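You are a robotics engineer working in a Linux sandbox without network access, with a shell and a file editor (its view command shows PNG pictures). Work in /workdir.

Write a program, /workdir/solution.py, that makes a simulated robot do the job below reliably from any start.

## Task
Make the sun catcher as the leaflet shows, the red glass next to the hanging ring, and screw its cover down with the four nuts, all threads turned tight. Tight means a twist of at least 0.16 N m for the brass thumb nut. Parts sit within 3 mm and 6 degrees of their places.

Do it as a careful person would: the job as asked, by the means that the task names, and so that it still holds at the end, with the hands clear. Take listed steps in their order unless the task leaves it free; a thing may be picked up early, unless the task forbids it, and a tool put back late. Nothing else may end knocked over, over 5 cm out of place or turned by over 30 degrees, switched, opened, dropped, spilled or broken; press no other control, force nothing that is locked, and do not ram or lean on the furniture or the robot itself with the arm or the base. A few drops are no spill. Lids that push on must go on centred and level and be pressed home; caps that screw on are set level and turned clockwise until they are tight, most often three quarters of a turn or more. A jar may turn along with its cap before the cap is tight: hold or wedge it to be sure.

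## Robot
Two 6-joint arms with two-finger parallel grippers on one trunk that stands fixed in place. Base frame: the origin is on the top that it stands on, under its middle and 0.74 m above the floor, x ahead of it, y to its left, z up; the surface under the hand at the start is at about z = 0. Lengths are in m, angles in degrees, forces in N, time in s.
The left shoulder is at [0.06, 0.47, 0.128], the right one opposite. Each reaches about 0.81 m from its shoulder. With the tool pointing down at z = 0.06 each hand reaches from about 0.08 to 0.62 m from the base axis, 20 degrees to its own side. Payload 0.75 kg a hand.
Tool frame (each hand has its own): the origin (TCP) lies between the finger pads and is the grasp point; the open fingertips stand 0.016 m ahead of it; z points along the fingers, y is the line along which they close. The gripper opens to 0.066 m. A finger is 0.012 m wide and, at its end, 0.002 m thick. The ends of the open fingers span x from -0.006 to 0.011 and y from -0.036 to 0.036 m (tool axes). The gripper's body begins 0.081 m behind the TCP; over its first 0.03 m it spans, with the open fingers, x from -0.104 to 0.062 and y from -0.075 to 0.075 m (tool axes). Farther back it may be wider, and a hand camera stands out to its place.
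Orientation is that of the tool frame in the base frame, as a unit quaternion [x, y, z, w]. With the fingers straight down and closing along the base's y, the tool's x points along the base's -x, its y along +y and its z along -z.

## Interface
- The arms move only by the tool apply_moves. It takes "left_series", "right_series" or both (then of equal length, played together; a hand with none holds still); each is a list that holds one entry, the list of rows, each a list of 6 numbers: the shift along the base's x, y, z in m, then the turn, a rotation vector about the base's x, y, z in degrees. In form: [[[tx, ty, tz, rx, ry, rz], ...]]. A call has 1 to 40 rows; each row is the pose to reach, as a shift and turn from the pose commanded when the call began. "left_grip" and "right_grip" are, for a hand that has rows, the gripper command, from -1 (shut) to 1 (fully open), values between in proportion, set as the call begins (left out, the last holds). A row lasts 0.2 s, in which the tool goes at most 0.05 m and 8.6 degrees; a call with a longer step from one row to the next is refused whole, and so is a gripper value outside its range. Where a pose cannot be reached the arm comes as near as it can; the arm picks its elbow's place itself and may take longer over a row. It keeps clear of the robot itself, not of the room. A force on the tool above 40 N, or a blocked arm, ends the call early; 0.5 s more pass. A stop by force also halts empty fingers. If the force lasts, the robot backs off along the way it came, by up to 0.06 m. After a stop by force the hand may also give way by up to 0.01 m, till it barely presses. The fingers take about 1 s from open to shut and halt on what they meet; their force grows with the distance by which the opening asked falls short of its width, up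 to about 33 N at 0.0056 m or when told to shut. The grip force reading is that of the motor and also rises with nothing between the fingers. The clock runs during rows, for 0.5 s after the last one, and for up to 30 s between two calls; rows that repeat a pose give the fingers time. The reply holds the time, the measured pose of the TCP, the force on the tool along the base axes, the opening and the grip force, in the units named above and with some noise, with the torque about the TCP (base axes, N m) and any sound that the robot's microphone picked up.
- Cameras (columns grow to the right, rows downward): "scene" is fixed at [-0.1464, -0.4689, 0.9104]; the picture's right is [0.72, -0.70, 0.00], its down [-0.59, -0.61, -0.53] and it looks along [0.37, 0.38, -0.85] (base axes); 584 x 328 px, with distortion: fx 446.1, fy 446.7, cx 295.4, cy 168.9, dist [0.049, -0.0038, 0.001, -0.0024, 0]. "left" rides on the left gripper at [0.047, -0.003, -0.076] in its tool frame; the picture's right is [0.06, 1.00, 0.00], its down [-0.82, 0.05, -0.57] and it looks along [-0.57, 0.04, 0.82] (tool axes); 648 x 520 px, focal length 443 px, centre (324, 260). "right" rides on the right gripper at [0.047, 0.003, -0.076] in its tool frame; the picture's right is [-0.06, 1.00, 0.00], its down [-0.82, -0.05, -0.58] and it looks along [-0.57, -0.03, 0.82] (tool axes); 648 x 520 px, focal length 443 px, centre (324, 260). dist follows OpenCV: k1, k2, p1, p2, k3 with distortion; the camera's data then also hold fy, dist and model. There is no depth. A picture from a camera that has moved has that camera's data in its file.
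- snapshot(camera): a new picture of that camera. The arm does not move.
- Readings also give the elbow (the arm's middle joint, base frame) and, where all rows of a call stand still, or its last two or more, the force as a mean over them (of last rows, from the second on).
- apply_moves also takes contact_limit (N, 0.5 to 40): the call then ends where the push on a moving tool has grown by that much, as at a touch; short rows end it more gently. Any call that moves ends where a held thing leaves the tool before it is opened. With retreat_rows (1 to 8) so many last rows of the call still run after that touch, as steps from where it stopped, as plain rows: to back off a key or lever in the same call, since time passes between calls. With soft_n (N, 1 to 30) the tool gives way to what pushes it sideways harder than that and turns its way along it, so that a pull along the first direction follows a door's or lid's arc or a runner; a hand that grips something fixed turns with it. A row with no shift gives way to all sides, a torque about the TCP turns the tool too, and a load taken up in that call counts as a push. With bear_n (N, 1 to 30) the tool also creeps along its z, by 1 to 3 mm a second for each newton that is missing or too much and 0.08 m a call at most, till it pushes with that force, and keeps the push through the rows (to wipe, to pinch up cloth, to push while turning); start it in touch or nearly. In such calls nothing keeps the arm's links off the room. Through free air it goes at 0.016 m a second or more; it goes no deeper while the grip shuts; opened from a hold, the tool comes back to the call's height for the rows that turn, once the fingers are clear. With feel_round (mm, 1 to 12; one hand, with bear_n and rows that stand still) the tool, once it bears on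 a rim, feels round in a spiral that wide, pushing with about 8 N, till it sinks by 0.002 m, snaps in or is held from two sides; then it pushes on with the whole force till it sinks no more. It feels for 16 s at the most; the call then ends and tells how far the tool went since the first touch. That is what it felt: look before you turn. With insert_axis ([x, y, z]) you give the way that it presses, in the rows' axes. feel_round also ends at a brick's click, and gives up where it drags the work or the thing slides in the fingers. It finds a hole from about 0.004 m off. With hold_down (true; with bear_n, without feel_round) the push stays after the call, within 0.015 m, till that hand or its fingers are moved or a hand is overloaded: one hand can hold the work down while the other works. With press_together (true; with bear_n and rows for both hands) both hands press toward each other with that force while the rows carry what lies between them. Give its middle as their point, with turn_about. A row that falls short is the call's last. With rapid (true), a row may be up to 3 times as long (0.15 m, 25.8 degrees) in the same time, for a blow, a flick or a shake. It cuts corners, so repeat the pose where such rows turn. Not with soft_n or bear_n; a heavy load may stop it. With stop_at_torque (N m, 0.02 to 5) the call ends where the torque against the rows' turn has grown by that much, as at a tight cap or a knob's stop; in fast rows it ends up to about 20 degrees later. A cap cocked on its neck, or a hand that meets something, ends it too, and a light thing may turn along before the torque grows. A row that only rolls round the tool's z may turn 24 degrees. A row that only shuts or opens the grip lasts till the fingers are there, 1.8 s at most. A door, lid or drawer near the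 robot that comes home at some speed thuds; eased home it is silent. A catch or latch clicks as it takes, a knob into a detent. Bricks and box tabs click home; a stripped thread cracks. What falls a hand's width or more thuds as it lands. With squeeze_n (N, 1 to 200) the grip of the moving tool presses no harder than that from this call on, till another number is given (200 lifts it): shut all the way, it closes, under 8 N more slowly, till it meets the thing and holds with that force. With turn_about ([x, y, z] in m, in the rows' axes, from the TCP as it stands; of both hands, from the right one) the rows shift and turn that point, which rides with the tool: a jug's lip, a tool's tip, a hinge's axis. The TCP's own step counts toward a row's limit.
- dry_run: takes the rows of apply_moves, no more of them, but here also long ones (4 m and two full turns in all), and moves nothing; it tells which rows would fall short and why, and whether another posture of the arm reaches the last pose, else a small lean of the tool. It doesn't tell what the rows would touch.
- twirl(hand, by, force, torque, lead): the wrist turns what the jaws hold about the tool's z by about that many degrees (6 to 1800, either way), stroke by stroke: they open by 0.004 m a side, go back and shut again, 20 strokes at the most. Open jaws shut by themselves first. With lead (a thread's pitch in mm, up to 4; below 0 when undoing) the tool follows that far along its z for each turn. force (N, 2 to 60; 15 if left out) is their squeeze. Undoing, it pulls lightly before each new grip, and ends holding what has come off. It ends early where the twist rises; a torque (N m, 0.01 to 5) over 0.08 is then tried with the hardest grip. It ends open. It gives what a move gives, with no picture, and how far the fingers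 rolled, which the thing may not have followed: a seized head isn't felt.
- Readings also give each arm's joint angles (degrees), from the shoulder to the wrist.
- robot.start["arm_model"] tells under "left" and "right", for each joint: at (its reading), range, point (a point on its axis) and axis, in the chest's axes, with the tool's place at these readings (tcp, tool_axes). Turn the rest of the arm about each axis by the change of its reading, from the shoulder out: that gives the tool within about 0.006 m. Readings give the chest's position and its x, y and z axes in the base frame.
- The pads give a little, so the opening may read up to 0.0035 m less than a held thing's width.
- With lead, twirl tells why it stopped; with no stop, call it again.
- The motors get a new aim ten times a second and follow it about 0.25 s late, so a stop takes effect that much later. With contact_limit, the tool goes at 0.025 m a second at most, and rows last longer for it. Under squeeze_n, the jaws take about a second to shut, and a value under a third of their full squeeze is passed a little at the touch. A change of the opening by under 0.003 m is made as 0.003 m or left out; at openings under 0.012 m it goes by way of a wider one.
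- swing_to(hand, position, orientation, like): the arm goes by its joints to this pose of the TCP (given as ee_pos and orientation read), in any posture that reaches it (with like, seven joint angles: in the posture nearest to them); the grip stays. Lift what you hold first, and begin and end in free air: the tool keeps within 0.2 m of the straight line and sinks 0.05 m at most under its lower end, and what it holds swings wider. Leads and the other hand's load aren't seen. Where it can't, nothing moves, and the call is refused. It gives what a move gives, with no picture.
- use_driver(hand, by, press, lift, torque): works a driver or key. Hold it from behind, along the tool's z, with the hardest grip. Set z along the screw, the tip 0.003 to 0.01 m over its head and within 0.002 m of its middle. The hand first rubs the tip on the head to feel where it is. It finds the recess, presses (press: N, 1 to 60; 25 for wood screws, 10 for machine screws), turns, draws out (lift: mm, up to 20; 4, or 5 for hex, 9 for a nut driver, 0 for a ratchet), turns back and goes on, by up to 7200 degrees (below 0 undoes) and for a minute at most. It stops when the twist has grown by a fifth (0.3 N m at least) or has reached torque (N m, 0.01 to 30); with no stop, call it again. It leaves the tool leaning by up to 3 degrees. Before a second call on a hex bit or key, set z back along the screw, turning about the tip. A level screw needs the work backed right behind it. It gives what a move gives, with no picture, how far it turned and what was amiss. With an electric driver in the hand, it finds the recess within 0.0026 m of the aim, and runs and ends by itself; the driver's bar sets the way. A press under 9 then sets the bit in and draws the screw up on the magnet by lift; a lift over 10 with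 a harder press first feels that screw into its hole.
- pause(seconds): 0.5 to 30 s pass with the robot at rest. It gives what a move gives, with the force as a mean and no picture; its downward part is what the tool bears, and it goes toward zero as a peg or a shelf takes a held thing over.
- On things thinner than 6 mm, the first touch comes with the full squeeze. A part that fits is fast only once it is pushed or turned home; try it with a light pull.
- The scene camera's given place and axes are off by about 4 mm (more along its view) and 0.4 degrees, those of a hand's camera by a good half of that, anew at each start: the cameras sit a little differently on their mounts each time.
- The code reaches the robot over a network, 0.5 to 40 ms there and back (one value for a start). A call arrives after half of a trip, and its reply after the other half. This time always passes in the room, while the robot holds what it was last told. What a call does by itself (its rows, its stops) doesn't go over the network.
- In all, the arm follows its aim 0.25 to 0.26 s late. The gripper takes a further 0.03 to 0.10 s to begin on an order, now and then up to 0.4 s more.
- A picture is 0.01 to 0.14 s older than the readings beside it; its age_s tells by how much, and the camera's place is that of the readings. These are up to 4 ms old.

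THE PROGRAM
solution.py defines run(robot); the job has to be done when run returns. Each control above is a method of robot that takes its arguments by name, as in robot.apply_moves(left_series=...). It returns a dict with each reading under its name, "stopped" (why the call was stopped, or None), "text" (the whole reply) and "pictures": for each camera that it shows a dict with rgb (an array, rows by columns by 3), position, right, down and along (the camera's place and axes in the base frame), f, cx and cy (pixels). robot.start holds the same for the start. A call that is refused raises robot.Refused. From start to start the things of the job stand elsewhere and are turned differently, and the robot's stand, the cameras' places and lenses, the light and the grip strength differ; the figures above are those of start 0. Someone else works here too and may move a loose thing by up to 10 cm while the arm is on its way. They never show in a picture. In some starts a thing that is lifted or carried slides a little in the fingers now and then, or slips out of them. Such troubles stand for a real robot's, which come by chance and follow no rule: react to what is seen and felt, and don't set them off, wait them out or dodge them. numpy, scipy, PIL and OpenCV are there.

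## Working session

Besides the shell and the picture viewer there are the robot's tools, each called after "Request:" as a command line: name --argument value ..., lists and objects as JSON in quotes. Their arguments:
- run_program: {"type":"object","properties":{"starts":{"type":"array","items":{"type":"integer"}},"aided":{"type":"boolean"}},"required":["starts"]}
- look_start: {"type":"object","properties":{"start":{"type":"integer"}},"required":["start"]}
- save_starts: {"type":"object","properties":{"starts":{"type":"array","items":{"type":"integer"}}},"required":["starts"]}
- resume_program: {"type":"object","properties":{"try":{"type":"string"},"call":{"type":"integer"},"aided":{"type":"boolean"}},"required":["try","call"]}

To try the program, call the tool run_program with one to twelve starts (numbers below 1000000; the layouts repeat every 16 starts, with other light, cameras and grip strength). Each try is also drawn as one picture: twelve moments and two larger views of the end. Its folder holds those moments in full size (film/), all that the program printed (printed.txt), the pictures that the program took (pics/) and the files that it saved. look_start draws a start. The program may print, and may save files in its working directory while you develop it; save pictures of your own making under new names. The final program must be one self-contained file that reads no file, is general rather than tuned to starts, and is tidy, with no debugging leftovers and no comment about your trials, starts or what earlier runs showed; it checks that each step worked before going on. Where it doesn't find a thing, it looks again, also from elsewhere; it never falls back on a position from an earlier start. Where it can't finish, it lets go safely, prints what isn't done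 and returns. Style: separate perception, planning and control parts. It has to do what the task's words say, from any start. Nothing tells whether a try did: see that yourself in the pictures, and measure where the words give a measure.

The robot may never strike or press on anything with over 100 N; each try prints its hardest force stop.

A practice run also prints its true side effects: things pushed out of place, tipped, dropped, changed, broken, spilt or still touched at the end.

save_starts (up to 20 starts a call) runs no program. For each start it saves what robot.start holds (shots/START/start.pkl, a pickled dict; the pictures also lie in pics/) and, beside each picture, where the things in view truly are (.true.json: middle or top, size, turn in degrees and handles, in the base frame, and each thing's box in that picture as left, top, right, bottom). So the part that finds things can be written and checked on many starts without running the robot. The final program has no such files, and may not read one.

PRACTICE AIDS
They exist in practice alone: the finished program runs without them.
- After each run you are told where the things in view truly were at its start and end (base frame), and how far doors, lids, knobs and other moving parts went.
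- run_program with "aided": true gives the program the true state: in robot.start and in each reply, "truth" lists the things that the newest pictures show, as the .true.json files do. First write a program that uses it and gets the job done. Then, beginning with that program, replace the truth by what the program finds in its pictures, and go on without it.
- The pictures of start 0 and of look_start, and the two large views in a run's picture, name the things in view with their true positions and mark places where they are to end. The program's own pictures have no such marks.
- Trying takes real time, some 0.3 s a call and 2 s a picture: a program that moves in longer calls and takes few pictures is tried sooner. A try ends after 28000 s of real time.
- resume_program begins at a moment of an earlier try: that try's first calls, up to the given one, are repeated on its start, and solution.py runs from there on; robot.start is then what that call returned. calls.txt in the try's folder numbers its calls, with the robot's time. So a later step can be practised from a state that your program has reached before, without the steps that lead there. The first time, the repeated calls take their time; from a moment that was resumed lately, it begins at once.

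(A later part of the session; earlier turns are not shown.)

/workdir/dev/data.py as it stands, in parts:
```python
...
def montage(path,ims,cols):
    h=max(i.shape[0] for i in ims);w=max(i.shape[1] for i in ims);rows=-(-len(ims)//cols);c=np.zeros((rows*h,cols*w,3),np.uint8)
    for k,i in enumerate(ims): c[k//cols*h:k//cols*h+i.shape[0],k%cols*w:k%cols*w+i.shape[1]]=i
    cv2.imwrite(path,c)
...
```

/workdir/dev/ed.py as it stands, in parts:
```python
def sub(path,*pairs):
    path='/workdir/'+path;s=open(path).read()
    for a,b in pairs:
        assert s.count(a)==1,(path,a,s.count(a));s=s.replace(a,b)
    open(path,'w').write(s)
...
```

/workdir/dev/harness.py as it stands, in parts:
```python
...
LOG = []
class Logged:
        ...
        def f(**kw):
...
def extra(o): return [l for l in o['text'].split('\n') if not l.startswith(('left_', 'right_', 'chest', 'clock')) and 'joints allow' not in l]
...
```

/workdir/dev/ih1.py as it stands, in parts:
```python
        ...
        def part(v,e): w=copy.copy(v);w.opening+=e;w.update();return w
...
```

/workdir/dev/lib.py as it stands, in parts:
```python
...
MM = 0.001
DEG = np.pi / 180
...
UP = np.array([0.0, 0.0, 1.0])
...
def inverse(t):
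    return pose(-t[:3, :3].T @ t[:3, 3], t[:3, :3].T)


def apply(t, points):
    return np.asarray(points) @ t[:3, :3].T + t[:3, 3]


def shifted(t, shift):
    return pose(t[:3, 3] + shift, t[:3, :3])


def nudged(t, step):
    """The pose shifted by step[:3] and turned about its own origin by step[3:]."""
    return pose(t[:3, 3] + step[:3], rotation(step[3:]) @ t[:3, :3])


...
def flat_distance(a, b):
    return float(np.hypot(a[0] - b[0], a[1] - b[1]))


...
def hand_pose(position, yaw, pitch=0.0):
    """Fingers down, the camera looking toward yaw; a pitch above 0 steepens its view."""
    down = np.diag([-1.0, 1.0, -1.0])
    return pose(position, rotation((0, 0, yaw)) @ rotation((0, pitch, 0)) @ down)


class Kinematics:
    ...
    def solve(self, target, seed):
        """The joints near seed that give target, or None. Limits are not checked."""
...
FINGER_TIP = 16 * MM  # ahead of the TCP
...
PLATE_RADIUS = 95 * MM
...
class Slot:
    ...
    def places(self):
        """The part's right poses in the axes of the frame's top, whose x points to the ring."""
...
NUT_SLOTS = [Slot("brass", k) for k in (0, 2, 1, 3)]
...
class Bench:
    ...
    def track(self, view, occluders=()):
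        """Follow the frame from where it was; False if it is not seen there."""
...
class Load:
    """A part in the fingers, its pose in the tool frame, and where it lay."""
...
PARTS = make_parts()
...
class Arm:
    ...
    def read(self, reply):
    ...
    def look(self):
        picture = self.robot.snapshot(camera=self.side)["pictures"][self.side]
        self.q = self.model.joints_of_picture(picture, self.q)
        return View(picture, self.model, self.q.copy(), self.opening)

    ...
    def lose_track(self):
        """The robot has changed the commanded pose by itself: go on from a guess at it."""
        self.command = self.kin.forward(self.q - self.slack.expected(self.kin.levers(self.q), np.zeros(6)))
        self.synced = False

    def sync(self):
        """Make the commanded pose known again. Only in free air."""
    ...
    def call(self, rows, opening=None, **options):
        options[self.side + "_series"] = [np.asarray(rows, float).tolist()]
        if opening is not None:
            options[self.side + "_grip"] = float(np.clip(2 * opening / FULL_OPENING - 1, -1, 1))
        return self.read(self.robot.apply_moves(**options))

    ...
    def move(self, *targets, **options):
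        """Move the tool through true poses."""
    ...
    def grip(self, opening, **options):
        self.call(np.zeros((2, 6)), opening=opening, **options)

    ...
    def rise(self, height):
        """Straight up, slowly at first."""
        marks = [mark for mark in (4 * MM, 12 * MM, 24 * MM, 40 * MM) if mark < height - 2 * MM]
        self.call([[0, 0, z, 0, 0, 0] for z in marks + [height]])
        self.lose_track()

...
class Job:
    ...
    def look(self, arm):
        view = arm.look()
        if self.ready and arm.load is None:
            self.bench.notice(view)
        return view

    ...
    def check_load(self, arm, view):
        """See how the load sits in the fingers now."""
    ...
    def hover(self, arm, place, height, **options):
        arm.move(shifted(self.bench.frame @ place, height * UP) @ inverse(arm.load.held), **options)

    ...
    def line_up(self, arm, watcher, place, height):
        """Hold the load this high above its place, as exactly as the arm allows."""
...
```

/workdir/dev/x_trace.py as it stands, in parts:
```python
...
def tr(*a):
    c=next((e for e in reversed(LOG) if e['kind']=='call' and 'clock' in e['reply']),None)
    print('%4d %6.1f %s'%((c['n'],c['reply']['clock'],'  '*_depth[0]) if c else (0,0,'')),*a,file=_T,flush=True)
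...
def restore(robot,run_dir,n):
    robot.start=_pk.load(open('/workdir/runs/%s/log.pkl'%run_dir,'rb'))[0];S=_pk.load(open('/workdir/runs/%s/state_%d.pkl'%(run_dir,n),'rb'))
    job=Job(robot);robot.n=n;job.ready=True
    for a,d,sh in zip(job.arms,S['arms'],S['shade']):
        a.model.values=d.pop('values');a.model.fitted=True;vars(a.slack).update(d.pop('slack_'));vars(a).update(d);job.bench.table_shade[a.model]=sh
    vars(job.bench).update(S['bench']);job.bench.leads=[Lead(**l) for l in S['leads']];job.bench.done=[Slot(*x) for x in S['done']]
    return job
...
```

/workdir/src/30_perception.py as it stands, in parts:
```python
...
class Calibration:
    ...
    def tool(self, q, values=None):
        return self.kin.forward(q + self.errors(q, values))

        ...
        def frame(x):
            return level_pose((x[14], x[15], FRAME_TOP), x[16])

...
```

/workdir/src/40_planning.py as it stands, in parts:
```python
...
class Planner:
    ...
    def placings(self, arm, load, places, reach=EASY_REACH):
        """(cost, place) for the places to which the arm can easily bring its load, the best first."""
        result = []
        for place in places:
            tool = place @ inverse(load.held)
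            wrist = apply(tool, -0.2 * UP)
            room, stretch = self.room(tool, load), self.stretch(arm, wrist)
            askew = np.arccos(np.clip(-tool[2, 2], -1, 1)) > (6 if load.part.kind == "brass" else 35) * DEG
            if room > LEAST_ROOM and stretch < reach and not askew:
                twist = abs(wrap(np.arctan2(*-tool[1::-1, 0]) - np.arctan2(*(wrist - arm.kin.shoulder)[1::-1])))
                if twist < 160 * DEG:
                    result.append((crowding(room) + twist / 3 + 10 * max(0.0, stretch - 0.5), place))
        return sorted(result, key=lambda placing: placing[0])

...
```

```bash
cd /workdir && cat dev/x_trace.py dev/x_res.py dev/build.py dev/harness.py dev/ed.py dev/data.py; ls runs
```

```text
# ---- tracing of the job
U=np.array([1e3]*3+[1/DEG]*3)
_T=open('trace.txt','w');_depth=[0]
def _calls(): return [e for e in LOG if e['kind']=='call']
def tr(*a):
    c=next((e for e in reversed(LOG) if e['kind']=='call' and 'clock' in e['reply']),None)
    print('%4d %6.1f %s'%((c['n'],c['reply']['clock'],'  '*_depth[0]) if c else (0,0,'')),*a,file=_T,flush=True)
def fmt(x):
    if isinstance(x,Arm): return x.side[0].upper()
    if isinstance(x,Slot): return '%s%d'%(x.kind,x.number)
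    if isinstance(x,View): return '#'+getattr(x,'file','?').split('_')[0]
    if isinstance(x,Fit): return 'fit(%s s%.2f v%.2f n%d)'%(fmt(x.place),x.support,x.in_sight,x.count)
    if isinstance(x,np.ndarray):
        if x.shape==(4,4): return '[%.0f %.0f %.0f y%.0f t%.0f]'%(*(x[:3,3]*1e3),yaw_of(x)/DEG,tilt_of(x)/DEG)
        if x.shape==(3,): return '(%.0f %.0f %.0f)'%tuple(x*1e3)
        if x.shape==(6,): return '<%.1f %.1f %.1f|%.1f %.1f %.1f>'%tuple(x*U)
        return ''
    if isinstance(x,tuple) or isinstance(x,list) and x and isinstance(x[0],View): return ' '.join(fmt(y) for y in x)
    if isinstance(x,float): return '%.3f'%x
    if isinstance(x,(str,bool,np.bool_,int)) or x is None: return str(x)
    return ''
def wrap_in(owner,name,nest=False,post=None,args=slice(None)):
    get=(lambda:owner[name]) if isinstance(owner,dict) else (lambda:getattr(owner,name))
    try: f=get()
    except (KeyError,AttributeError): return
    def g(*a,**k):
        head=name+' '+' '.join(s for s in map(fmt,a[args]) if s)
        if nest: tr(head);_depth[0]+=1
        t=_tm.process_time()
        try: r=f(*a,**k)
        except Trouble as e:
            _depth[0]-=nest;tr('!!',name,e);raise
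        _depth[0]-=nest;t=_tm.process_time()-t
        x=post(r,*a,**k) if post else fmt(r)
        if not nest or x not in('None',''): tr(('=' if nest else head+' ->'),x,'cpu%.1f'%t if t>1.5 and not nest else '')
        return r
    if isinstance(owner,dict): owner[name]=g
    else: setattr(owner,name,g)
for n in('get_ready','find_frame','calibrate','seek','examine','take','set_down','bring','confirm','seat_glass','recover','lay_cover','examine_cover','watch_frame','enter','screw_on','tighten','check_glass','inspect'): wrap_in(Job,n,True)
wrap_in(Job,'offset',args=slice(1,2))
[wrap_in(globals(),n,args=slice(0,1),post=lambda r,*a:'%.2f'%r) for n in('hole_evidence','rail_evidence')]
wrap_in(Bench,'sits')
for n in('find_solid','find_plate'): wrap_in(globals(),n,args=slice(1,2))
wrap_in(globals(),'link');wrap_in(globals(),'locate_leaflet',args=slice(0,0))
wrap_in(globals(),'refit',args=slice(1,2),post=lambda r,sh,v,g,*a,**k:'%s s%.2f v%.2f'%(fmt(np.r_[(inverse(g)@r.place)[:3,3],rotation_vector(inverse(g)@r.place)]),r.support,r.in_sight))
wrap_in(Calibration,'fit',post=lambda r,*a:'%s miss %s'%(fmt(r[0]),r[1].round(1)))
wrap_in(Arm,'press',post=lambda r,a,*_,**k:'%s F%s'%(' | '.join(extra(a.reply))[-260:].replace('the right tool went since the first touch','').replace('the left tool went since the first touch',''),a.force.round(0)))
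wrap_in(Arm,'grip',post=lambda r,a,*_,**k:'%.1f'%(a.opening*1e3))
wrap_in(Arm,'settle',post=lambda r,a,t,*_,**k:'%s %s'%(r,(apply(inverse(t),a.tool[:3,3])*1e3).round(1)),args=slice(0,1))
def _grasp(r,pl,arm,part,lying,places):
    g=r[0];z=g[:3,2];T=lying@g
    return 'lean %.0f room %.0f stretch %.0f stops %d'%(np.arccos(-z[2])/DEG,pl.room(T)*1e3,pl.stretch(arm,T[:3,3])*1e3,len(r[1]))
wrap_in(Planner,'grasp',post=_grasp,args=slice(1,2))
_track=Bench.track
def _track2(self,view,*a):
    f=self.frame;r=_track(self,view,*a);d=difference(self.frame,f)
    if not r or np.abs(d*U).max()>1.5: tr('track',fmt(view),r,fmt(d))
    return r
Bench.track=_track2
_can=Arm.can_follow
def _can2(self,p):
    r=_can(self,p)
    if not r: tr('dry run refused',LOG[-1]['reply']['text'][:110].replace('\n',' '))
    return r
Arm.can_follow=_can2
_persist=Job.persist
def _persist2(self,step,*slot):
    _persist(self,step,*slot)
    n=_calls()[-1]['n'];r=self.robot
    plain=lambda o,skip=():{k:v for k,v in vars(o).items() if k not in skip}
    B=plain(self.bench,('table_shade','leads','done'))
    _pk.dump(dict(arms=[dict(plain(a,('robot','kin','model','slack','reply')),values=a.model.values,slack_=plain(a.slack)) for a in self.arms],bench=B,
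        shade=[self.bench.table_shade[a.model] for a in self.arms],leads=[plain(l) for l in self.bench.leads],done=[(x.kind,x.number) for x in self.bench.done]),open('state_%d.pkl'%n,'wb'))
    tr('DONE',*map(fmt,slot),'state',n,fmt(self.bench.frame))
Job.persist=_persist2

def restore(robot,run_dir,n):
    robot.start=_pk.load(open('/workdir/runs/%s/log.pkl'%run_dir,'rb'))[0];S=_pk.load(open('/workdir/runs/%s/state_%d.pkl'%(run_dir,n),'rb'))
    job=Job(robot);robot.n=n;job.ready=True
    for a,d,sh in zip(job.arms,S['arms'],S['shade']):
        a.model.values=d.pop('values');a.model.fitted=True;vars(a.slack).update(d.pop('slack_'));vars(a).update(d);job.bench.table_shade[a.model]=sh
    vars(job.bench).update(S['bench']);job.bench.leads=[Lead(**l) for l in S['leads']];job.bench.done=[Slot(*x) for x in S['done']]
    return job
_refit=refit
def refit(shape,views,guess,spread,starts,occluders=()):
    r=_refit(shape,views,guess,spread,starts,occluders);note('fit',files=[v.file for v in views],guess=guess,place=r.place,shape=[k for k,p in PARTS.items() if p.shape is shape]);return r
def experiment(robot):
    job=restore(robot,'013_start3',444)
    slot=NUT_SLOTS[2]
    arm,place=job.fetch(slot)
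    def show(tag,r):
        tr(tag,extra(r),'open %.1f'%(arm.opening*1e3),'off',fmt(difference(arm.tool@H,job.bench.frame@place)),'q6 %.0f'%(arm.q[5]/DEG),arm.force,arm.torque)
    job.line_up(arm,arm,place,16*MM);H=arm.load.held;tr('held',fmt(difference(H,np.eye(4))))
    job.hover(arm,place,9*MM,step=.004,free=False);show('down',arm.reply);arm.look()
    arm.press(bear_n=5,feel_round=3);show('felt',arm.reply);arm.look()
    for i in range(4):
        r=arm.read(robot.twirl(hand=arm.side,by=360,force=20,torque=.22,lead=2));show('twirl',r);v=arm.look()
        f=refit(SOLIDS['brass'],[v],arm.tool@H,IN_HAND,around((3,0,0,0,0,0),(0,3,0,0,0,0),(0,0,3,0,0,0)));job.bench.track(v);tr('  nut',fmt((inverse(job.bench.frame@place)@f.place)[:3,3]))
    arm.load=None;arm.rise(.05);arm.look()
import sys,glob
s='\n\n'.join(open(f).read().rstrip('\n')+'\n' for f in sorted(glob.glob('/workdir/src/*.py')))
open('/workdir/dev/lib.py','w').write(s)
if len(sys.argv)>1:
    s+=open('/workdir/dev/harness.py').read()
    for f in sys.argv[1:]:
        if f!='-': s+='\n'+open(f).read()
compile(s,'solution.py','exec')
open('/workdir/solution.py','w').write(s)


# ---------------- dev harness
import pickle as _pk, time as _tm, os as _os, traceback as _tb
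np.set_printoptions(linewidth=200, suppress=True, precision=2)
LOG = []
class Logged:
    def __init__(s, robot):
        s._r = robot; s.start = robot.start; s.Refused = robot.Refused; s.n = 0; s.npic = 0
    def __getattr__(s, name):
        def f(**kw):
            o = getattr(s._r, name)(**kw)
            s.n += 1
            c = {k: v for k, v in o.items() if k != 'pictures'}
            c['pictures'] = {k: {a: b for a, b in p.items() if a != 'rgb'} for k, p in o.get('pictures', {}).items()}
            for k in c['pictures']:
                fs = sorted((x for x in _os.listdir('pics') if x.endswith(k + '.png')), key=lambda x: int(x.split('_')[0]))
                c['pictures'][k]['file'] = fs[-1] if fs else None
                o['pictures'][k]['file'] = c['pictures'][k]['file']
            LOG.append(dict(kind='call', name=name, args=kw, reply=c, n=s.n))
            return o
        return f
def note(kind, **kw): LOG.append(dict(kind=kind, **kw))
def extra(o): return [l for l in o['text'].split('\n') if not l.startswith(('left_', 'right_', 'chest', 'clock')) and 'joints allow' not in l]
_look = Arm.look
def _look2(self):
    v = _look(self)
    v.file = LOG[-1]['reply']['pictures'][self.side]['file']
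    note('view', side=self.side, picture=LOG[-1]['reply']['pictures'][self.side], q=self.q.copy(), opening=self.opening, values=self.model.values.copy(), truth=LOG[-1]['reply'].get('truth'), tag=getattr(self, 'tag', ''))
    return v
Arm.look = _look2
_learn = Slack.learn
def _learn2(self, levers, directions, rest):
    note('slack', id=id(self), levers=levers, directions=directions, rest=rest, expected=self.expected(levers, directions)); _learn(self, levers, directions, rest)
Slack.learn = _learn2
_plain_run = globals().get('run')
def run(robot):
    r = Logged(robot)
    try:
        (globals().get('experiment') or _plain_run)(r)
    except Exception:
        _tb.print_exc()
    finally:
        _pk.dump((r.start, LOG), open('log.pkl', 'wb'))
def sub(path,*pairs):
    path='/workdir/'+path;s=open(path).read()
    for a,b in pairs:
        assert s.count(a)==1,(path,a,s.count(a));s=s.replace(a,b)
    open(path,'w').write(s)
def between(path,a,b=None):
    s=open('/workdir/'+path).read();i=s.index(a);return s[i:s.index(b,i)] if b else s[i:]
import sys;sys.path.insert(0,'/workdir/dev')
from lib import *
import pickle,time
np.set_printoptions(linewidth=200,suppress=True,precision=2)
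U=np.array([1e3]*3+[1/DEG]*3)
class Run:
    def __init__(s,name):
        s.name=name;s.st,s.log=pickle.load(open(f'/workdir/runs/{name}/log.pkl','rb'))
        s.kin={a:Kinematics(s.st,a) for a in('left','right')}
        s.cal={a:Calibration(s.kin[a],s.st['pictures'][a],a) for a in s.kin}
        s.entries=[e for e in s.log if e['kind']=='view']
        s.truth={}
        for e in s.entries:
            for t in e['truth'] or []: s.truth[(t['name'],tuple(t['centre']))]=t
    def view(s,e,logged=False):
        p=dict(e['picture']);p['rgb']=cv2.imread(f"/workdir/runs/{s.name}/pics/{p['file']}")[...,::-1]
        c=s.cal[e['side']]
        if logged:
            import copy;c=copy.copy(c);c.values=e['values'];c.fitted=bool(np.any(e['values']))
        v=View(p,c,e['q'],e['opening']);v.file=p['file'];v.entry=e;return v
    def views(s,side=None,tag=None,logged=False): return [s.view(e,logged) for e in s.entries if side in(None,e['side']) and tag in(None,e['tag'])]
    def byfile(s,n): return [s.view(e,True) for e in s.entries if int(e['picture']['file'].split('_')[0])==n][0]
    def things(s,word): return [t for k,t in s.truth.items() if word in k[0]]
def draw(view,items,sc=2,mask=True,crop=None):
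    im=cv2.resize(view.rgb[...,::-1].astype(np.uint8),None,fx=sc,fy=sc,interpolation=cv2.INTER_CUBIC)
    P=lambda X:np.round(((view.project(X)+.5)*sc-.5)*16).clip(-1e6,1e6).astype(np.int32)
    for shape,place in items:
        E=shape.edges(apply(inverse(place),view.eye)) if hasattr(shape,'edges') else shape
        cv2.polylines(im,list(P(apply(place,E))),False,(255,255,0),1,cv2.LINE_AA,4)
    if mask:
        cs,_=cv2.findContours(view.fingers,cv2.RETR_LIST,cv2.CHAIN_APPROX_SIMPLE)
        cv2.polylines(im,[(c*sc).astype(np.int32) for c in cs],True,(255,0,255),1)
    if crop is not None:
        (u,v),r=crop;im=cv2.getRectSubPix(im,(int(2*r*sc),int(2*r*sc)),(float(u*sc),float(v*sc)))
    cv2.putText(im,view.file[:-4],(4,14),0,.45,(255,0,255),1)
    return im
def montage(path,ims,cols):
    h=max(i.shape[0] for i in ims);w=max(i.shape[1] for i in ims);rows=-(-len(ims)//cols);c=np.zeros((rows*h,cols*w,3),np.uint8)
    for k,i in enumerate(ims): c[k//cols*h:k//cols*h+i.shape[0],k%cols*w:k%cols*w+i.shape[1]]=i
    cv2.imwrite(path,c)
SETS=['008_start3','009_start1','009_start2','009_start4','009_start5']
002_start1
003_start0
004_start0
005_start0
006_start0
007_start0
008_start3
009_start1
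009_start2
009_start4
009_start5
010_start1
010_start3
011_start1
011_start3
012_start1
012_start3
013_start3
014_start3
```

```bash
cd /workdir && ls runs/014_start3 runs/014_start3/film runs/014_start3/pics | head -60; cat runs/014_start3/trace.txt; cat runs/014_start3/printed.txt | tail -20; tail -30 runs/013_start3/trace.txt
```

```text
runs/014_start3:
calls.txt
film
film.png
log.pkl
pics
printed.txt
solution.py
trace.txt

runs/014_start3/film:
00_546s.png
01_546s.png
02_576s.png
03_576s.png
04_576s.png
05_576s.png
06_608s.png
07_608s.png
08_608s.png
09_608s.png
10_633s.png
11_633s.png

runs/014_start3/pics:
494_left.json
494_left.png
497_left.json
497_left.png
500_left.json
500_left.png
506_left.json
506_left.png
   0    0.0  seek brass1
   0    0.0  examine L brass (124 313 12)
 452  623.6      find_solid #494 #497 -> fit([125 313 8 y-6 t4] s0.81 v1.00 n135) 
 452  623.6    = [125 313 8 y-6 t4] 
 452  623.6  = L [125 313 8 y-6 t4] 
 452  623.6  take L brass1 [125 313 8 y-6 t4]
 452  623.6    grasp L -> lean 10 room 32 stretch 172 stops 2 
 455  627.1    refit #500 -> <0.5 0.1 -1.0|0.8 3.1 -0.0> s0.92 v1.00 
 457  628.1    settle L -> True [0.8 0.7 0.2] 
 459  629.9    settle L -> True [-1.1  0.6 -0.2] 
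 460  631.1    grip L 0.000 -> 21.4 
 461  632.8    refit #506 -> <0.3 0.2 0.6|-2.0 0.2 1.6> s0.73 v0.78 
 461  632.8  bring L brass1 L
 461  632.8  set_down L (349 -57 33)
 461  632.8  !! set_down there is no bare place to put the part down
Traceback (most recent call last):
  File "solution.py", line 1891, in run
    (globals().get('experiment') or _plain_run)(r)
    ~~~~~~~~~~~~~~~~~~~~~~~~~~~~~~~~~~~~~~~~~~~^^^
  File "solution.py", line 1987, in experiment
    arm,place=job.fetch(slot)
              ~~~~~~~~~^^^^^^
  File "solution.py", line 1778, in fetch
    self.set_down(arm, self.bench.position(slot))
    ~~~~~~~~~~~~~^^^^^^^^^^^^^^^^^^^^^^^^^^^^^^^^
  File "solution.py", line 1926, in g
    try: r=f(*a,**k)
           ~^^^^^^^^
  File "solution.py", line 1696, in set_down
    raise Trouble("there is no bare place to put the part down")
<run_path>.Trouble: there is no bare place to put the part down
 413  577.6      grip L 0.036 -> 35.5 
 414  579.1  lay_cover cover0
 414  579.1    seek cover0
 414  579.1      examine_cover L (313 261 26)
 417  582.2        find_plate #459 -> fit([316 278 26 y45 t0] s0.99 v0.95 n553) 
 417  582.2        hole_evidence #459 ->  
 420  584.1        find_plate #462 -> fit([316 278 26 y1 t0] s0.89 v0.75 n578) 
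 420  584.1        hole_evidence #462 ->  
 420  584.1      = [316 278 26 y91 t0] 
 420  584.1    = L [316 278 26 y91 t0] 
 420  584.1    watch_frame R
 425  588.6    take L cover0 [316 278 26 y91 t0]
 425  588.6      grasp L -> lean 0 room 81 stretch 317 stops 2 
 428  590.7      refit #470 -> <0.5 -0.7 0.2|0.0 0.0 0.1> s0.86 v0.31 
 430  591.7      settle L -> True [-0.3 -0.3 -0.3] 
 431  592.9      settle L -> True [-0.5 -1.2 -0.2] 
 432  598.6      grip L 0.000 -> 17.5 
 433  600.1      refit #476 -> <0.7 -0.2 0.1|-0.2 0.4 -0.9> s0.67 v0.22 
 433  600.1    bring L cover0 R
 437  603.7      refit #480 -> <-2.0 -0.7 -0.4|0.2 -0.1 0.8> s0.96 v0.91 
 437  603.7    = [0 0 15 y-90 t0] 
 437  603.7    enter L R [0 0 15 y-90 t0] 0.019
 439  604.8      refit #482 -> <-0.5 0.5 0.4|0.1 -0.0 0.1> s0.96 v0.91 
 439  604.8      offset L -> <0.0 -0.1 22.0|0.1 0.2 0.1> 
 441  606.2      offset L -> <-0.1 0.2 13.2|0.1 0.2 -0.0> 
 441  606.2      offset L -> <-0.1 0.2 13.2|0.1 0.2 -0.0> 
 441  606.2    offset L -> <-0.1 0.2 13.2|0.1 0.2 -0.0> 
 443  608.7    grip L 0.029 -> 29.2 
 444  610.2  = True 
 444  610.2  DONE cover0 state 444 [302 12 12 y169 t0]
```

View /workdir/start0/pics/000_scene.png

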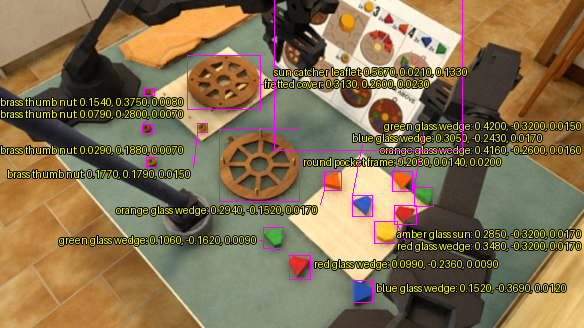

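```bash
cd /workdir && cat > /tmp/e.py <<'EOF'
import sys;sys.path.insert(0,'/workdir/dev')
from ed import *
sub('src/40_planning.py',
('''            askew = np.arccos(np.clip(-tool[2, 2], -1, 1)) > (6 if load.part.kind == "brass" else 35) * DEG
''','''            on_stud = load.part.kind == "brass" and flat_distance(place[:3, 3], self.bench.frame[:3, 3]) < PLATE_RADIUS
            askew = np.arccos(np.clip(-tool[2, 2], -1, 1)) > (6 if on_stud else 38) * DEG
'''))
EOF
python /tmp/e.py && python dev/build.py dev/x_trace.py dev/x_res.py
```

```text
(no output)
```

Request:
resume_program --try "013_start3" --call 444

```text
start 3: the program ran to its end; ended at 783 s after 60 calls; force stops 0; side effects: sunc cover is still touched; sunc nut1 is still touched; picture: runs/015_start3/film.png
truly, at the start (base frame, m): round pocket frame middle [0.296, 0.014, 0.02], turned 75.0 degrees; amber glass sun middle [0.287, -0.37, 0.014], turned -134.0 degrees; orange glass wedge middle [0.426, -0.273, 0.013], turned 9.0 degrees; red glass wedge middle [0.395, -0.368, 0.013], turned 158.0 degrees; red glass wedge middle [-0.001, -0.159, 0.009], turned 107.0 degrees; orange glass wedge middle [0.369, -0.25, 0.017], turned -2.0 degrees; green glass wedge middle [0.101, -0.17, 0.009], turned 150.0 degrees; blue glass wedge middle [0.307, -0.237, 0.017], turned 13.0 degrees; blue glass wedge middle [0.158, -0.342, 0.017], turned -152.0 degrees; green glass wedge middle [0.424, -0.171, 0.013], turned -104.0 degrees; fretted cover middle [0.313, 0.26, 0.023], turned -90.0 degrees; brass thumb nut middle [0.125, 0.31, 0.007], turned 103.0 degrees; brass thumb nut middle [0.031, 0.214, 0.007], turned -59.0 degrees; brass thumb nut middle [0.025, 0.167, 0.007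], turned 148.0 degrees; sun catcher leaflet middle [0.565, -0.025, 0.133], turned -88.0 degrees; slab glass board middle [0.285, -0.25, 0.004], turned -90.0 degrees
truly, at the end (base frame, m): round pocket frame middle [0.283, -0.011, 0.028], turned 92.0 degrees; amber glass sun middle [0.294, -0.011, 0.021], turned -65.0 degrees; orange glass wedge middle [0.273, 0.036, 0.016], turned 114.0 degrees; red glass wedge middle [0.245, 0.008, 0.018], turned 159.0 degrees; red glass wedge middle [0.247, -0.032, 0.021], turned -155.0 degrees; orange glass wedge middle [0.276, -0.06, 0.024], turned -111.0 degrees; green glass wedge middle [0.313, 0.037, 0.017], turned 69.0 degrees; blue glass wedge middle [0.341, 0.01, 0.02], turned 24.0 degrees; blue glass wedge middle [0.342, -0.029, 0.023], turned -20.0 degrees; green glass wedge middle [0.315, -0.058, 0.025], turned -66.0 degrees; fretted cover middle [0.293, -0.01, 0.032], turned -88.0 degrees; brass thumb nut middle [0.172, 0.394, 0.007], turned -2.0 degrees; brass thumb nut middle [0.353, -0.066, 0.054], turned -142.0 degrees; brass thumb nut middle [0.031, 0.214, 0.007], turned -59.0 degrees; brass thumb nut middle [0.025, 0.167, 0.007], turned 148.0 degrees; fretwork board middle [0.285, 0.26, 0.01], turned -90.0 degrees
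```

```bash
cd /workdir && cat runs/015_start3/trace.txt | cut -c1-900
```

```text
   0    0.0  seek brass1
   0    0.0  examine L brass (124 313 12)
 452  623.6      find_solid #495 #498 -> fit([125 313 9 y-14 t3] s0.81 v1.00 n137) 
 452  623.6    = [125 313 9 y-14 t3] 
 452  623.6  = L [125 313 9 y-14 t3] 
 452  623.6  take L brass1 [125 313 9 y-14 t3]
 452  623.6    dry run refused left hand would fall short: row 5, 6, 7 (row 5: the arm would meet the robot's body; short by 0.009 m and 0.0 
 452  623.6    grasp L -> lean 0 room 23 stretch 170 stops 2 
 456  628.9    refit #502 -> <0.7 0.0 -0.8|0.3 -6.2 -0.5> s0.88 v1.00 
 458  630.1    settle L -> True [-0.1  0.3 -0.6] 
 459  631.4    settle L -> True [-0.5 -0.2 -0.3] 
 460  632.5    grip L 0.000 -> 21.8 
 461  634.3    refit #507 -> <1.1 -0.7 -2.3|-0.8 -2.5 1.2> s0.74 v0.81 
 461  634.3  bring L brass1 L
 461  634.3  set_down L (349 -57 33)
 466  641.5    press L ->  F[ 1. -3.  5.] 
 467  642.6    grip L 0.033 -> 32.8 
 468  644.1  seek brass1
 468  644.1    examine R brass (180 -40 7)
 476  656.7      find_solid #520 #523 -> fit([179 -41 6 y2 t4] s0.92 v1.00 n152) 
 476  656.7    = [179 -41 6 y2 t4] 
 476  656.7  = R [179 -41 6 y2 t4] 
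 476  656.7  take R brass1 [179 -41 6 y2 t4]
 476  656.7    grasp R -> lean 0 room 55 stretch 444 stops 2 
 479  659.1    refit #526 -> <-0.4 -0.0 0.2|1.5 2.3 -0.5> s0.82 v1.00 
 481  660.1    settle R -> True [ 0.2 -0.1 -0.7] 
 482  661.4    settle R -> True [-0.  -0.6 -0.5] 
 483  662.6    grip R 0.000 -> 21.8 
 484  664.3    refit #531 -> <-0.2 0.8 -1.6|1.3 0.2 1.9> s0.76 v0.79 
 484  664.3  bring R brass1 R
 487  668.2    refit #534 -> <0.0 -0.1 0.1|0.0 -0.8 1.9> s0.70 v0.80 
 487  668.2  = [-59 59 21 y120 t0] 
 489  669.2  refit #536 -> <-0.1 0.0 -0.1|-0.1 0.8 1.3> s0.69 v0.81 
 489  669.2  offset R -> <-0.5 0.0 15.8|0.7 0.3 1.2> 
 489  669.2  held <-0.4 -0.1 15.3|-151.0 96.4 -0.9>
 491  670.5  down [] open 21.8 off <1.0 -0.1 10.8|0.3 0.0 -0.0> q6 9 [-3.  -7.6  2. ] [-0.04  0.11  0.06]
 493  677.7  press R -> : [0.0001, 0.0002, -0.0023] | stopped in row 3 (right hand): it sank and bears again, or is held from two sides; the commanded pose is now the measured one F[ 1. -1.  7.] 
 493  677.7  felt ['the right tool went since the first touch: [0.0001, 0.0002, -0.0023]', 'stopped in row 3 (right hand): it sank and bears again, or is held from two sides; the commanded pose is now the measured one'] open 21.4 off <1.5 1.5 4.2|-0.1 -0.0 -0.2> q6 9 [ 0.88 -0.66  7.35] [0.04 0.07 0.04]
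 495  712.2  twirl ['fingers rolled: 143.0', 'strokes: 5', 'stopped: the arm has no room for the strokes'] open 21.6 off <-0.9 -1.6 3.5|-4.3 -0.7 -166.8> q6 175 [3.5 6.2 3.2] [-0.26 -0.12  0.04]
 495  712.2  refit #543 -> <0.4 -1.0 1.9|3.2 2.8 0.6> s0.72 v0.77 
 495  712.2    nut (1 -1 6)
 497  764.3  twirl ['fingers rolled: 1.0', 'strokes: 1', 'stopped: the grip shut on nothing'] open 23.6 off <1.2 -0.2 -5.7|-6.2 1.2 -167.6> q6 175 [0.6  2.51 2.02] [-0.18  0.02 -0.18]
 497  764.3  refit #546 -> <0.8 3.6 -0.1|8.5 -3.1 0.2> s0.28 v0.87 
 497  764.3    nut (1 -2 -6)
 499  779.0  twirl ['fingers rolled: 0.0', 'strokes: 0', 'stopped: the grip shut on nothing'] open 22.0 off <5.1 -1.0 -5.8|-5.2 1.7 -168.6> q6 176 [5.47 7.8  1.26] [-0.16 -0.02 -0.15]
 499  779.0  refit #548 -> <-0.2 4.2 0.1|8.2 -3.7 0.2> s0.23 v0.86 
 499  779.0  track #548 True <-4.5 -8.4 0.1|-0.1 0.0 6.8>
 499  779.0    nut (0 -2 -5)
 501  781.1  twirl ['fingers rolled: 0.0', 'strokes: 0', 'stopped: the jaws are shut, and hold nothing'] open 22.0 off <1.9 1.2 -6.0|-5.6 1.3 -175.4> q6 176 [4.35 7.81 0.87] [-0.22 -0.24 -0.2 ]
 501  781.1  refit #550 -> <-0.8 5.5 -1.7|10.5 -0.1 -1.6> s0.26 v0.84 
 501  781.1    nut (1 -3 -7)
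```

View /workdir/runs/015_start3/film.png

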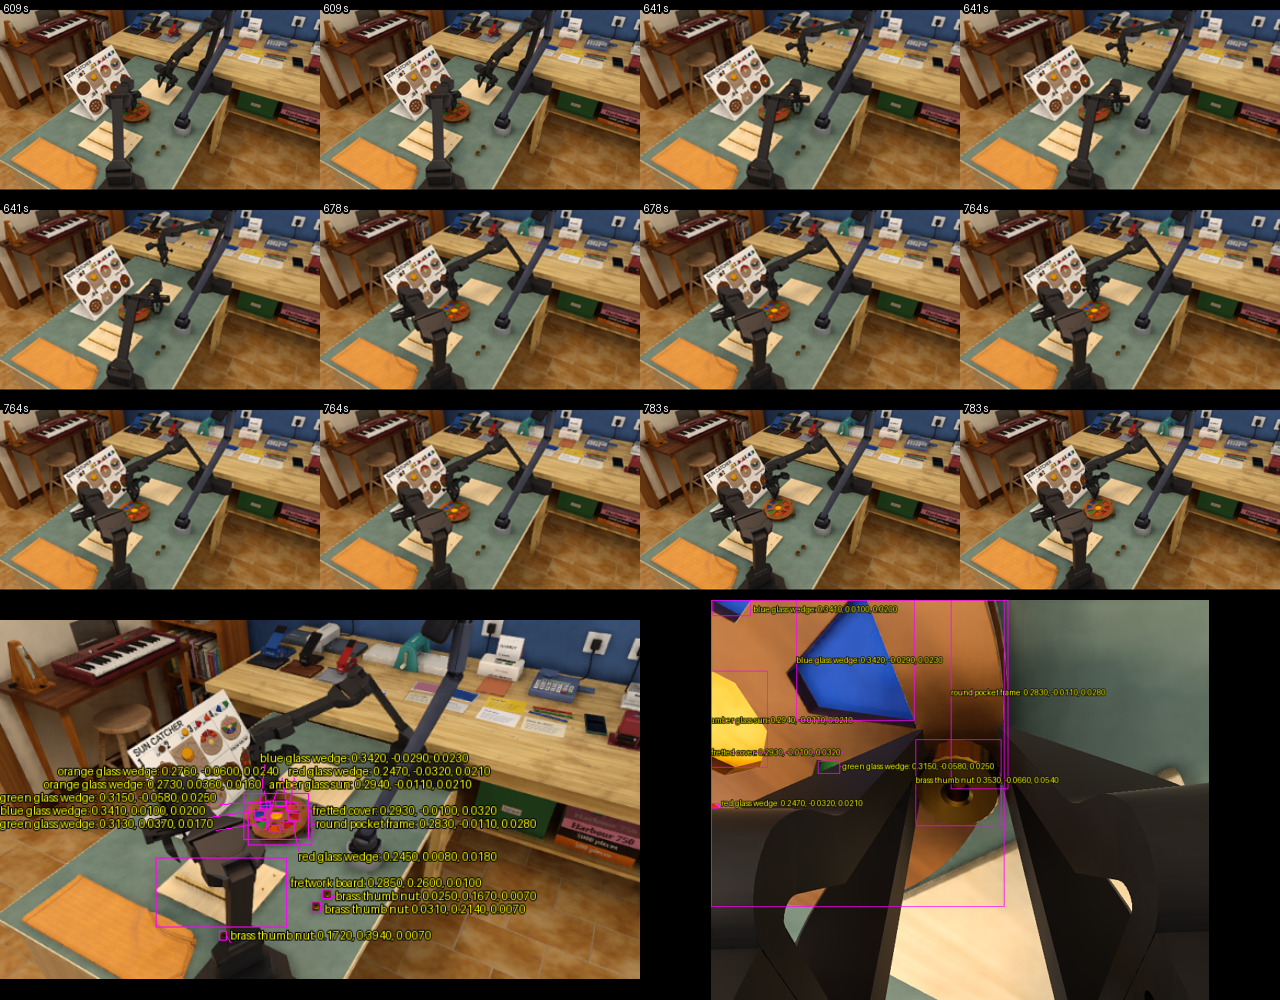

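```bash
cd /workdir && cat > /tmp/a.py <<'EOF'
import sys;sys.path.insert(0,'/workdir/dev')
from data import *
import glob
fs=sorted(glob.glob('runs/015_start3/pics/*.png'));print([f.split('/')[-1] for f in fs])
ims=[cv2.imread(f) for f in fs if int(f.split('/')[-1].split('_')[0])>=536][:6]
montage('dev/a.png',ims,3)
st,log=pickle.load(open('runs/015_start3/log.pkl','rb'))
for e in log:
    if e['kind']=='call' and e['name']=='twirl': print(e['n'],e['reply']['text'][:1200]);break
print(st['arm_model']['right']['range'])
EOF
python /tmp/a.py; tail -22 runs/015_start3/calls.txt | cut -c1-200
```

```text
['495_left.png', '498_left.png', '502_left.png', '507_left.png', '520_right.png', '523_right.png', '526_right.png', '531_right.png', '534_right.png', '536_right.png', '538_right.png', '541_right.png', '543_right.png', '546_right.png', '548_right.png', '550_right.png', '552_right.png']
495 clock: 712.2
left_ee_pos: [0.2956, 0.3379, 0.1708]
left_orientation: [0.311, 0.95, -0.036, -0.008]
left_wrist_force: [0.2, -0.6, -0.1]
left_ft_torque: [0.02, 0.02, -0.01]
left_grip_width: 0.0328
left_grip_force: 0.0
left_joint angles: [26.2, -15.4, 0.0, 117.5, 4.3, 78.4, -11.1]
left_elbow: [0.04, 0.4799, 0.4329]
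right_ee_pos: [0.35, -0.0556, 0.0536]
right_orientation: [0.879, 0.476, -0.021, -0.028]
right_wrist_force: [3.5, 6.2, 3.2]
right_ft_torque: [-0.26, -0.12, 0.04]
right_grip_width: 0.0216
right_grip_force: 18.6
right_joint angles: [53.5, 35.1, 0.0, 71.6, 4.0, 74.1, 175.4]
right_elbow: [0.192, -0.292, 0.3389]
chest position: [0.0001, -0.0, 0.128]
chest axes: [[1.0, 0.0, 0.0], [0.0, 1.0, 0.0], [0.0, 0.0, 1.0]]
fingers rolled: 143.0
strokes: 5
stopped: the arm has no room for the strokes
[[-175.0, 175.0], [-104.0, 70.0], [0.0, 0.0], [2.0, 178.0], [-175.0, 175.0], [-105.0, 126.0], [-175.0, 175.0]]
483 662.6 s apply_moves
484 664.3 s apply_moves
485 664.3 s snapshot
486 664.5 s dry_run
487 668.2 s apply_moves
488 668.2 s snapshot
489 669.2 s apply_moves
490 669.2 s snapshot
491 670.5 s apply_moves
492 670.5 s snapshot
493 677.7 s apply_moves
494 677.7 s snapshot
495 712.2 s twirl
496 712.2 s snapshot
497 764.3 s twirl
498 764.4 s snapshot
499 779.0 s twirl
500 779.0 s snapshot
501 781.1 s twirl
502 781.1 s snapshot
503 782.7 s apply_moves
504 782.7 s snapshot
```

View /workdir/dev/a.png

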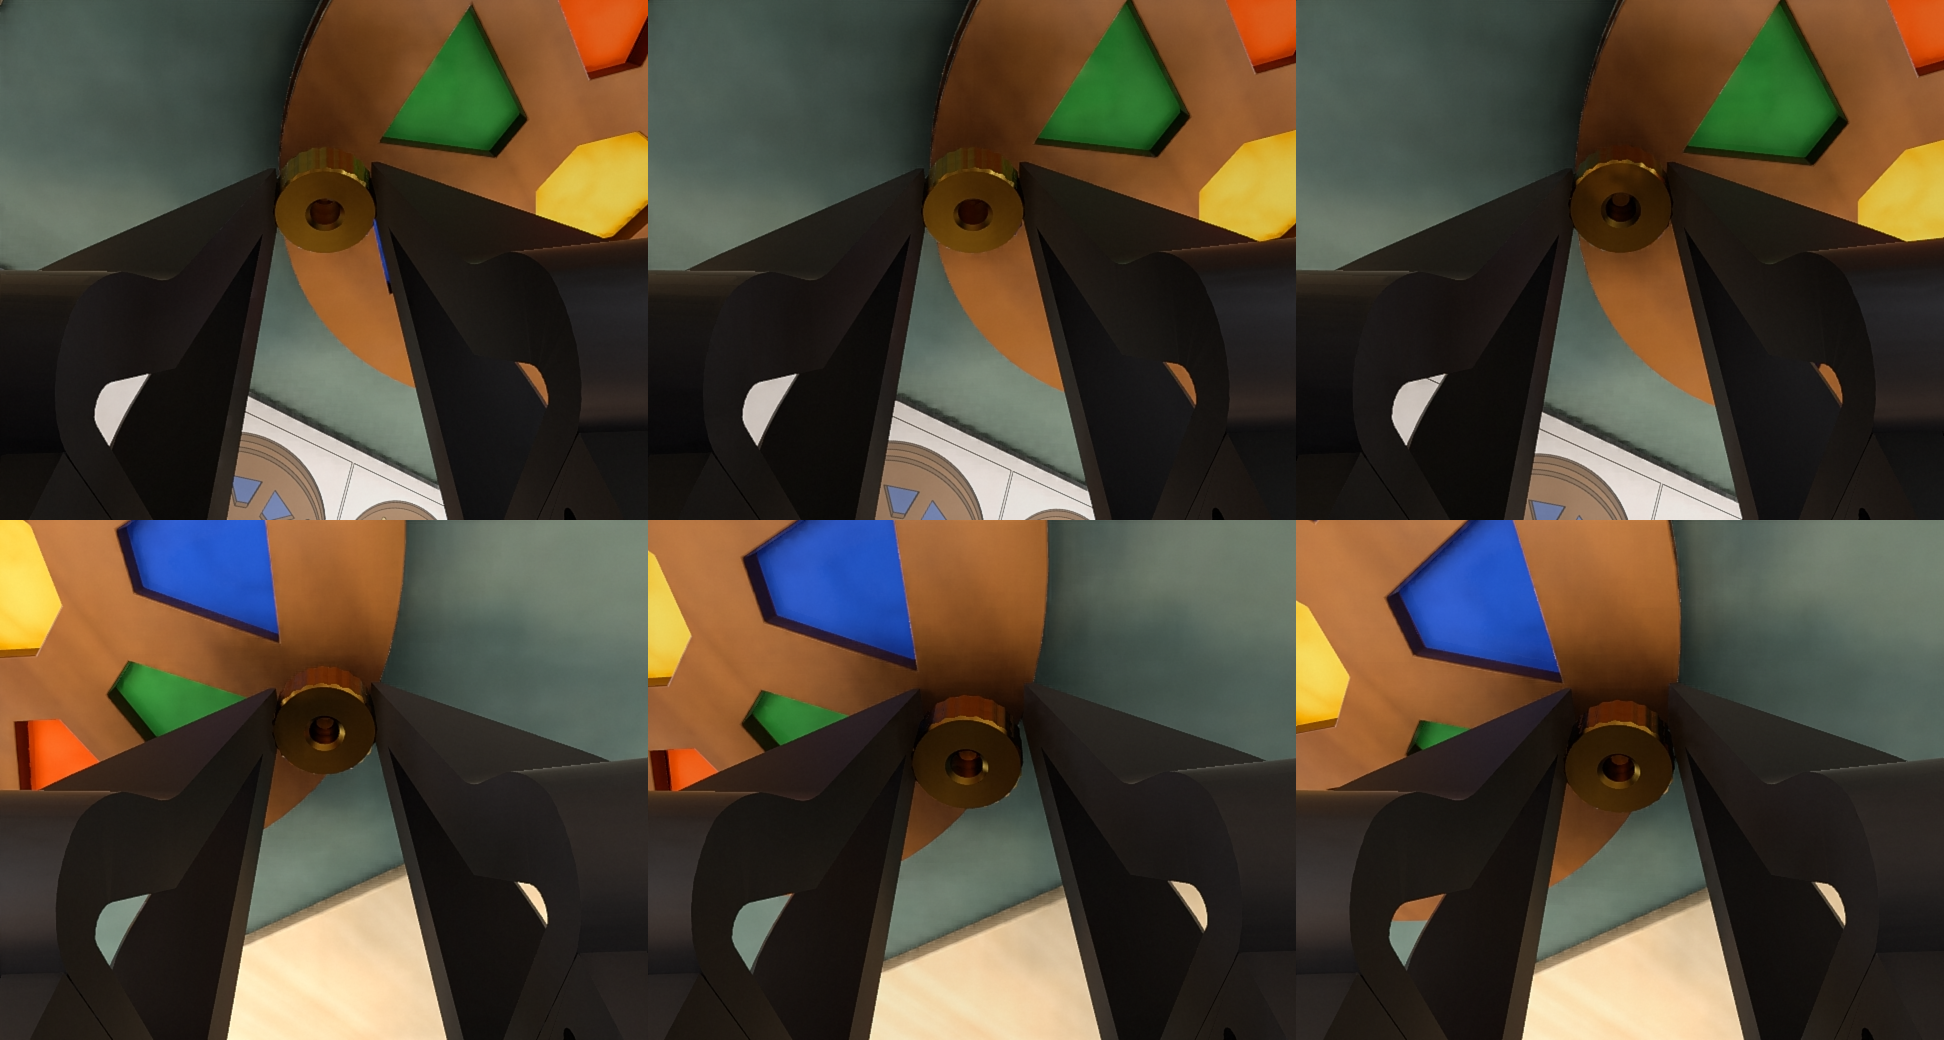

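```bash
cd /workdir
cat > dev/x_res.py <<'EOF'
def experiment(robot):
    now=robot.start
    job=restore(robot,'013_start3',444);robot.n=490
    for a in job.arms: a.read(now);a.lose_track()
    arm=job.arms[0];slot=NUT_SLOTS[2];b=job.bench
    arm.sync()
    v=arm.look();b.track(v)
    place=slot.places[8]
    arm.load=Load(PARTS['brass'],inverse(arm.tool)@shifted(b.frame@place,16*MM*UP))
    job.check_load(arm,v)
    def truth():
        T=LOG[-2]['reply'].get('truth') or []
        return ' '.join('%s %s y%.1f'%(t['name'][-5:],(np.array(t['centre'])*1e3).round(1),t.get('turn',t.get('yaw',0))) for t in T if 'nut' in t['name'] or 'cover' in t['name'])
    def show(tag,look=True):
        r=arm.reply;F,Tq=arm.force,arm.torque
        cq=arm.kin.solve(arm.command,arm.q)
        if look: v=arm.look();ok=b.track(v)
        tip=apply(inverse(b.frame@place),apply(arm.tool,FINGER_TIP*UP))
        tr(tag,extra(r),'open %.1f gf %.0f'%(arm.opening*1e3,r[arm.side+'_grip_force']),'tip',(tip*1e3).round(1),'q6 %.1f lag %.1f'%(arm.q[5]/DEG,(cq[5]-arm.q[5])/DEG),F.round(1),Tq,truth() if look else '')
    job.line_up(arm,arm,place,16*MM);show('lined')
    print(LOG[-2]['reply'].get('truth'))
    job.hover(arm,place,5*MM,step=.003,free=False);show('down')
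    def roll(to,sink,per=8,**o):
        by=to-arm.q[5];n=int(np.ceil(abs(by)/(per*DEG)));ax=arm.command[:3,2]
        rows=[np.r_[-sink*UP*s,ax*np.degrees(by)*s] for s in np.arange(1,n+1)/n]
        c=arm.command;arm.call(rows,**o)
        if arm.reply['stopped']: arm.lose_track()
        else: arm.command=nudged(c,np.r_[rows[-1][:3],np.radians(rows[-1][3:])])
    def centre():
        for _ in range(2):
            stud=(b.frame@place)[:3,3];t=arm.tool
            arm.move(hand_pose(stud+(FINGER_TIP-1.5*MM)*UP,np.arctan2(*-t[1::-1,0])),step=.006,free=False)
    roll(160*DEG,1*MM,stop_at_torque=.2);show('stroke')
    arm.load=None
    for i in range(7):
        tight=arm.reply['stopped']
        arm.grip(.034);show('opened')
        if not arm.synced: arm.sync()
        roll(-150*DEG,0,per=20);show('back')
        centre();show('centred',False)
        arm.grip(0,squeeze_n=15);show('shut')
        if tight: break
        roll(160*DEG,1*MM,stop_at_torque=.2);show('stroke')
    for i in range(12):
        roll(arm.kin.solve(arm.command,arm.q)[5]*0+arm.q[5]+2*DEG,0,per=1);show('creep',i%3==2)
        if abs(arm.torque[2])>.4: break
    arm.grip(.034,squeeze_n=200);arm.rise(.05);show('end')
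EOF
python dev/build.py dev/x_trace.py dev/x_res.py
```

```text
(no output)
```

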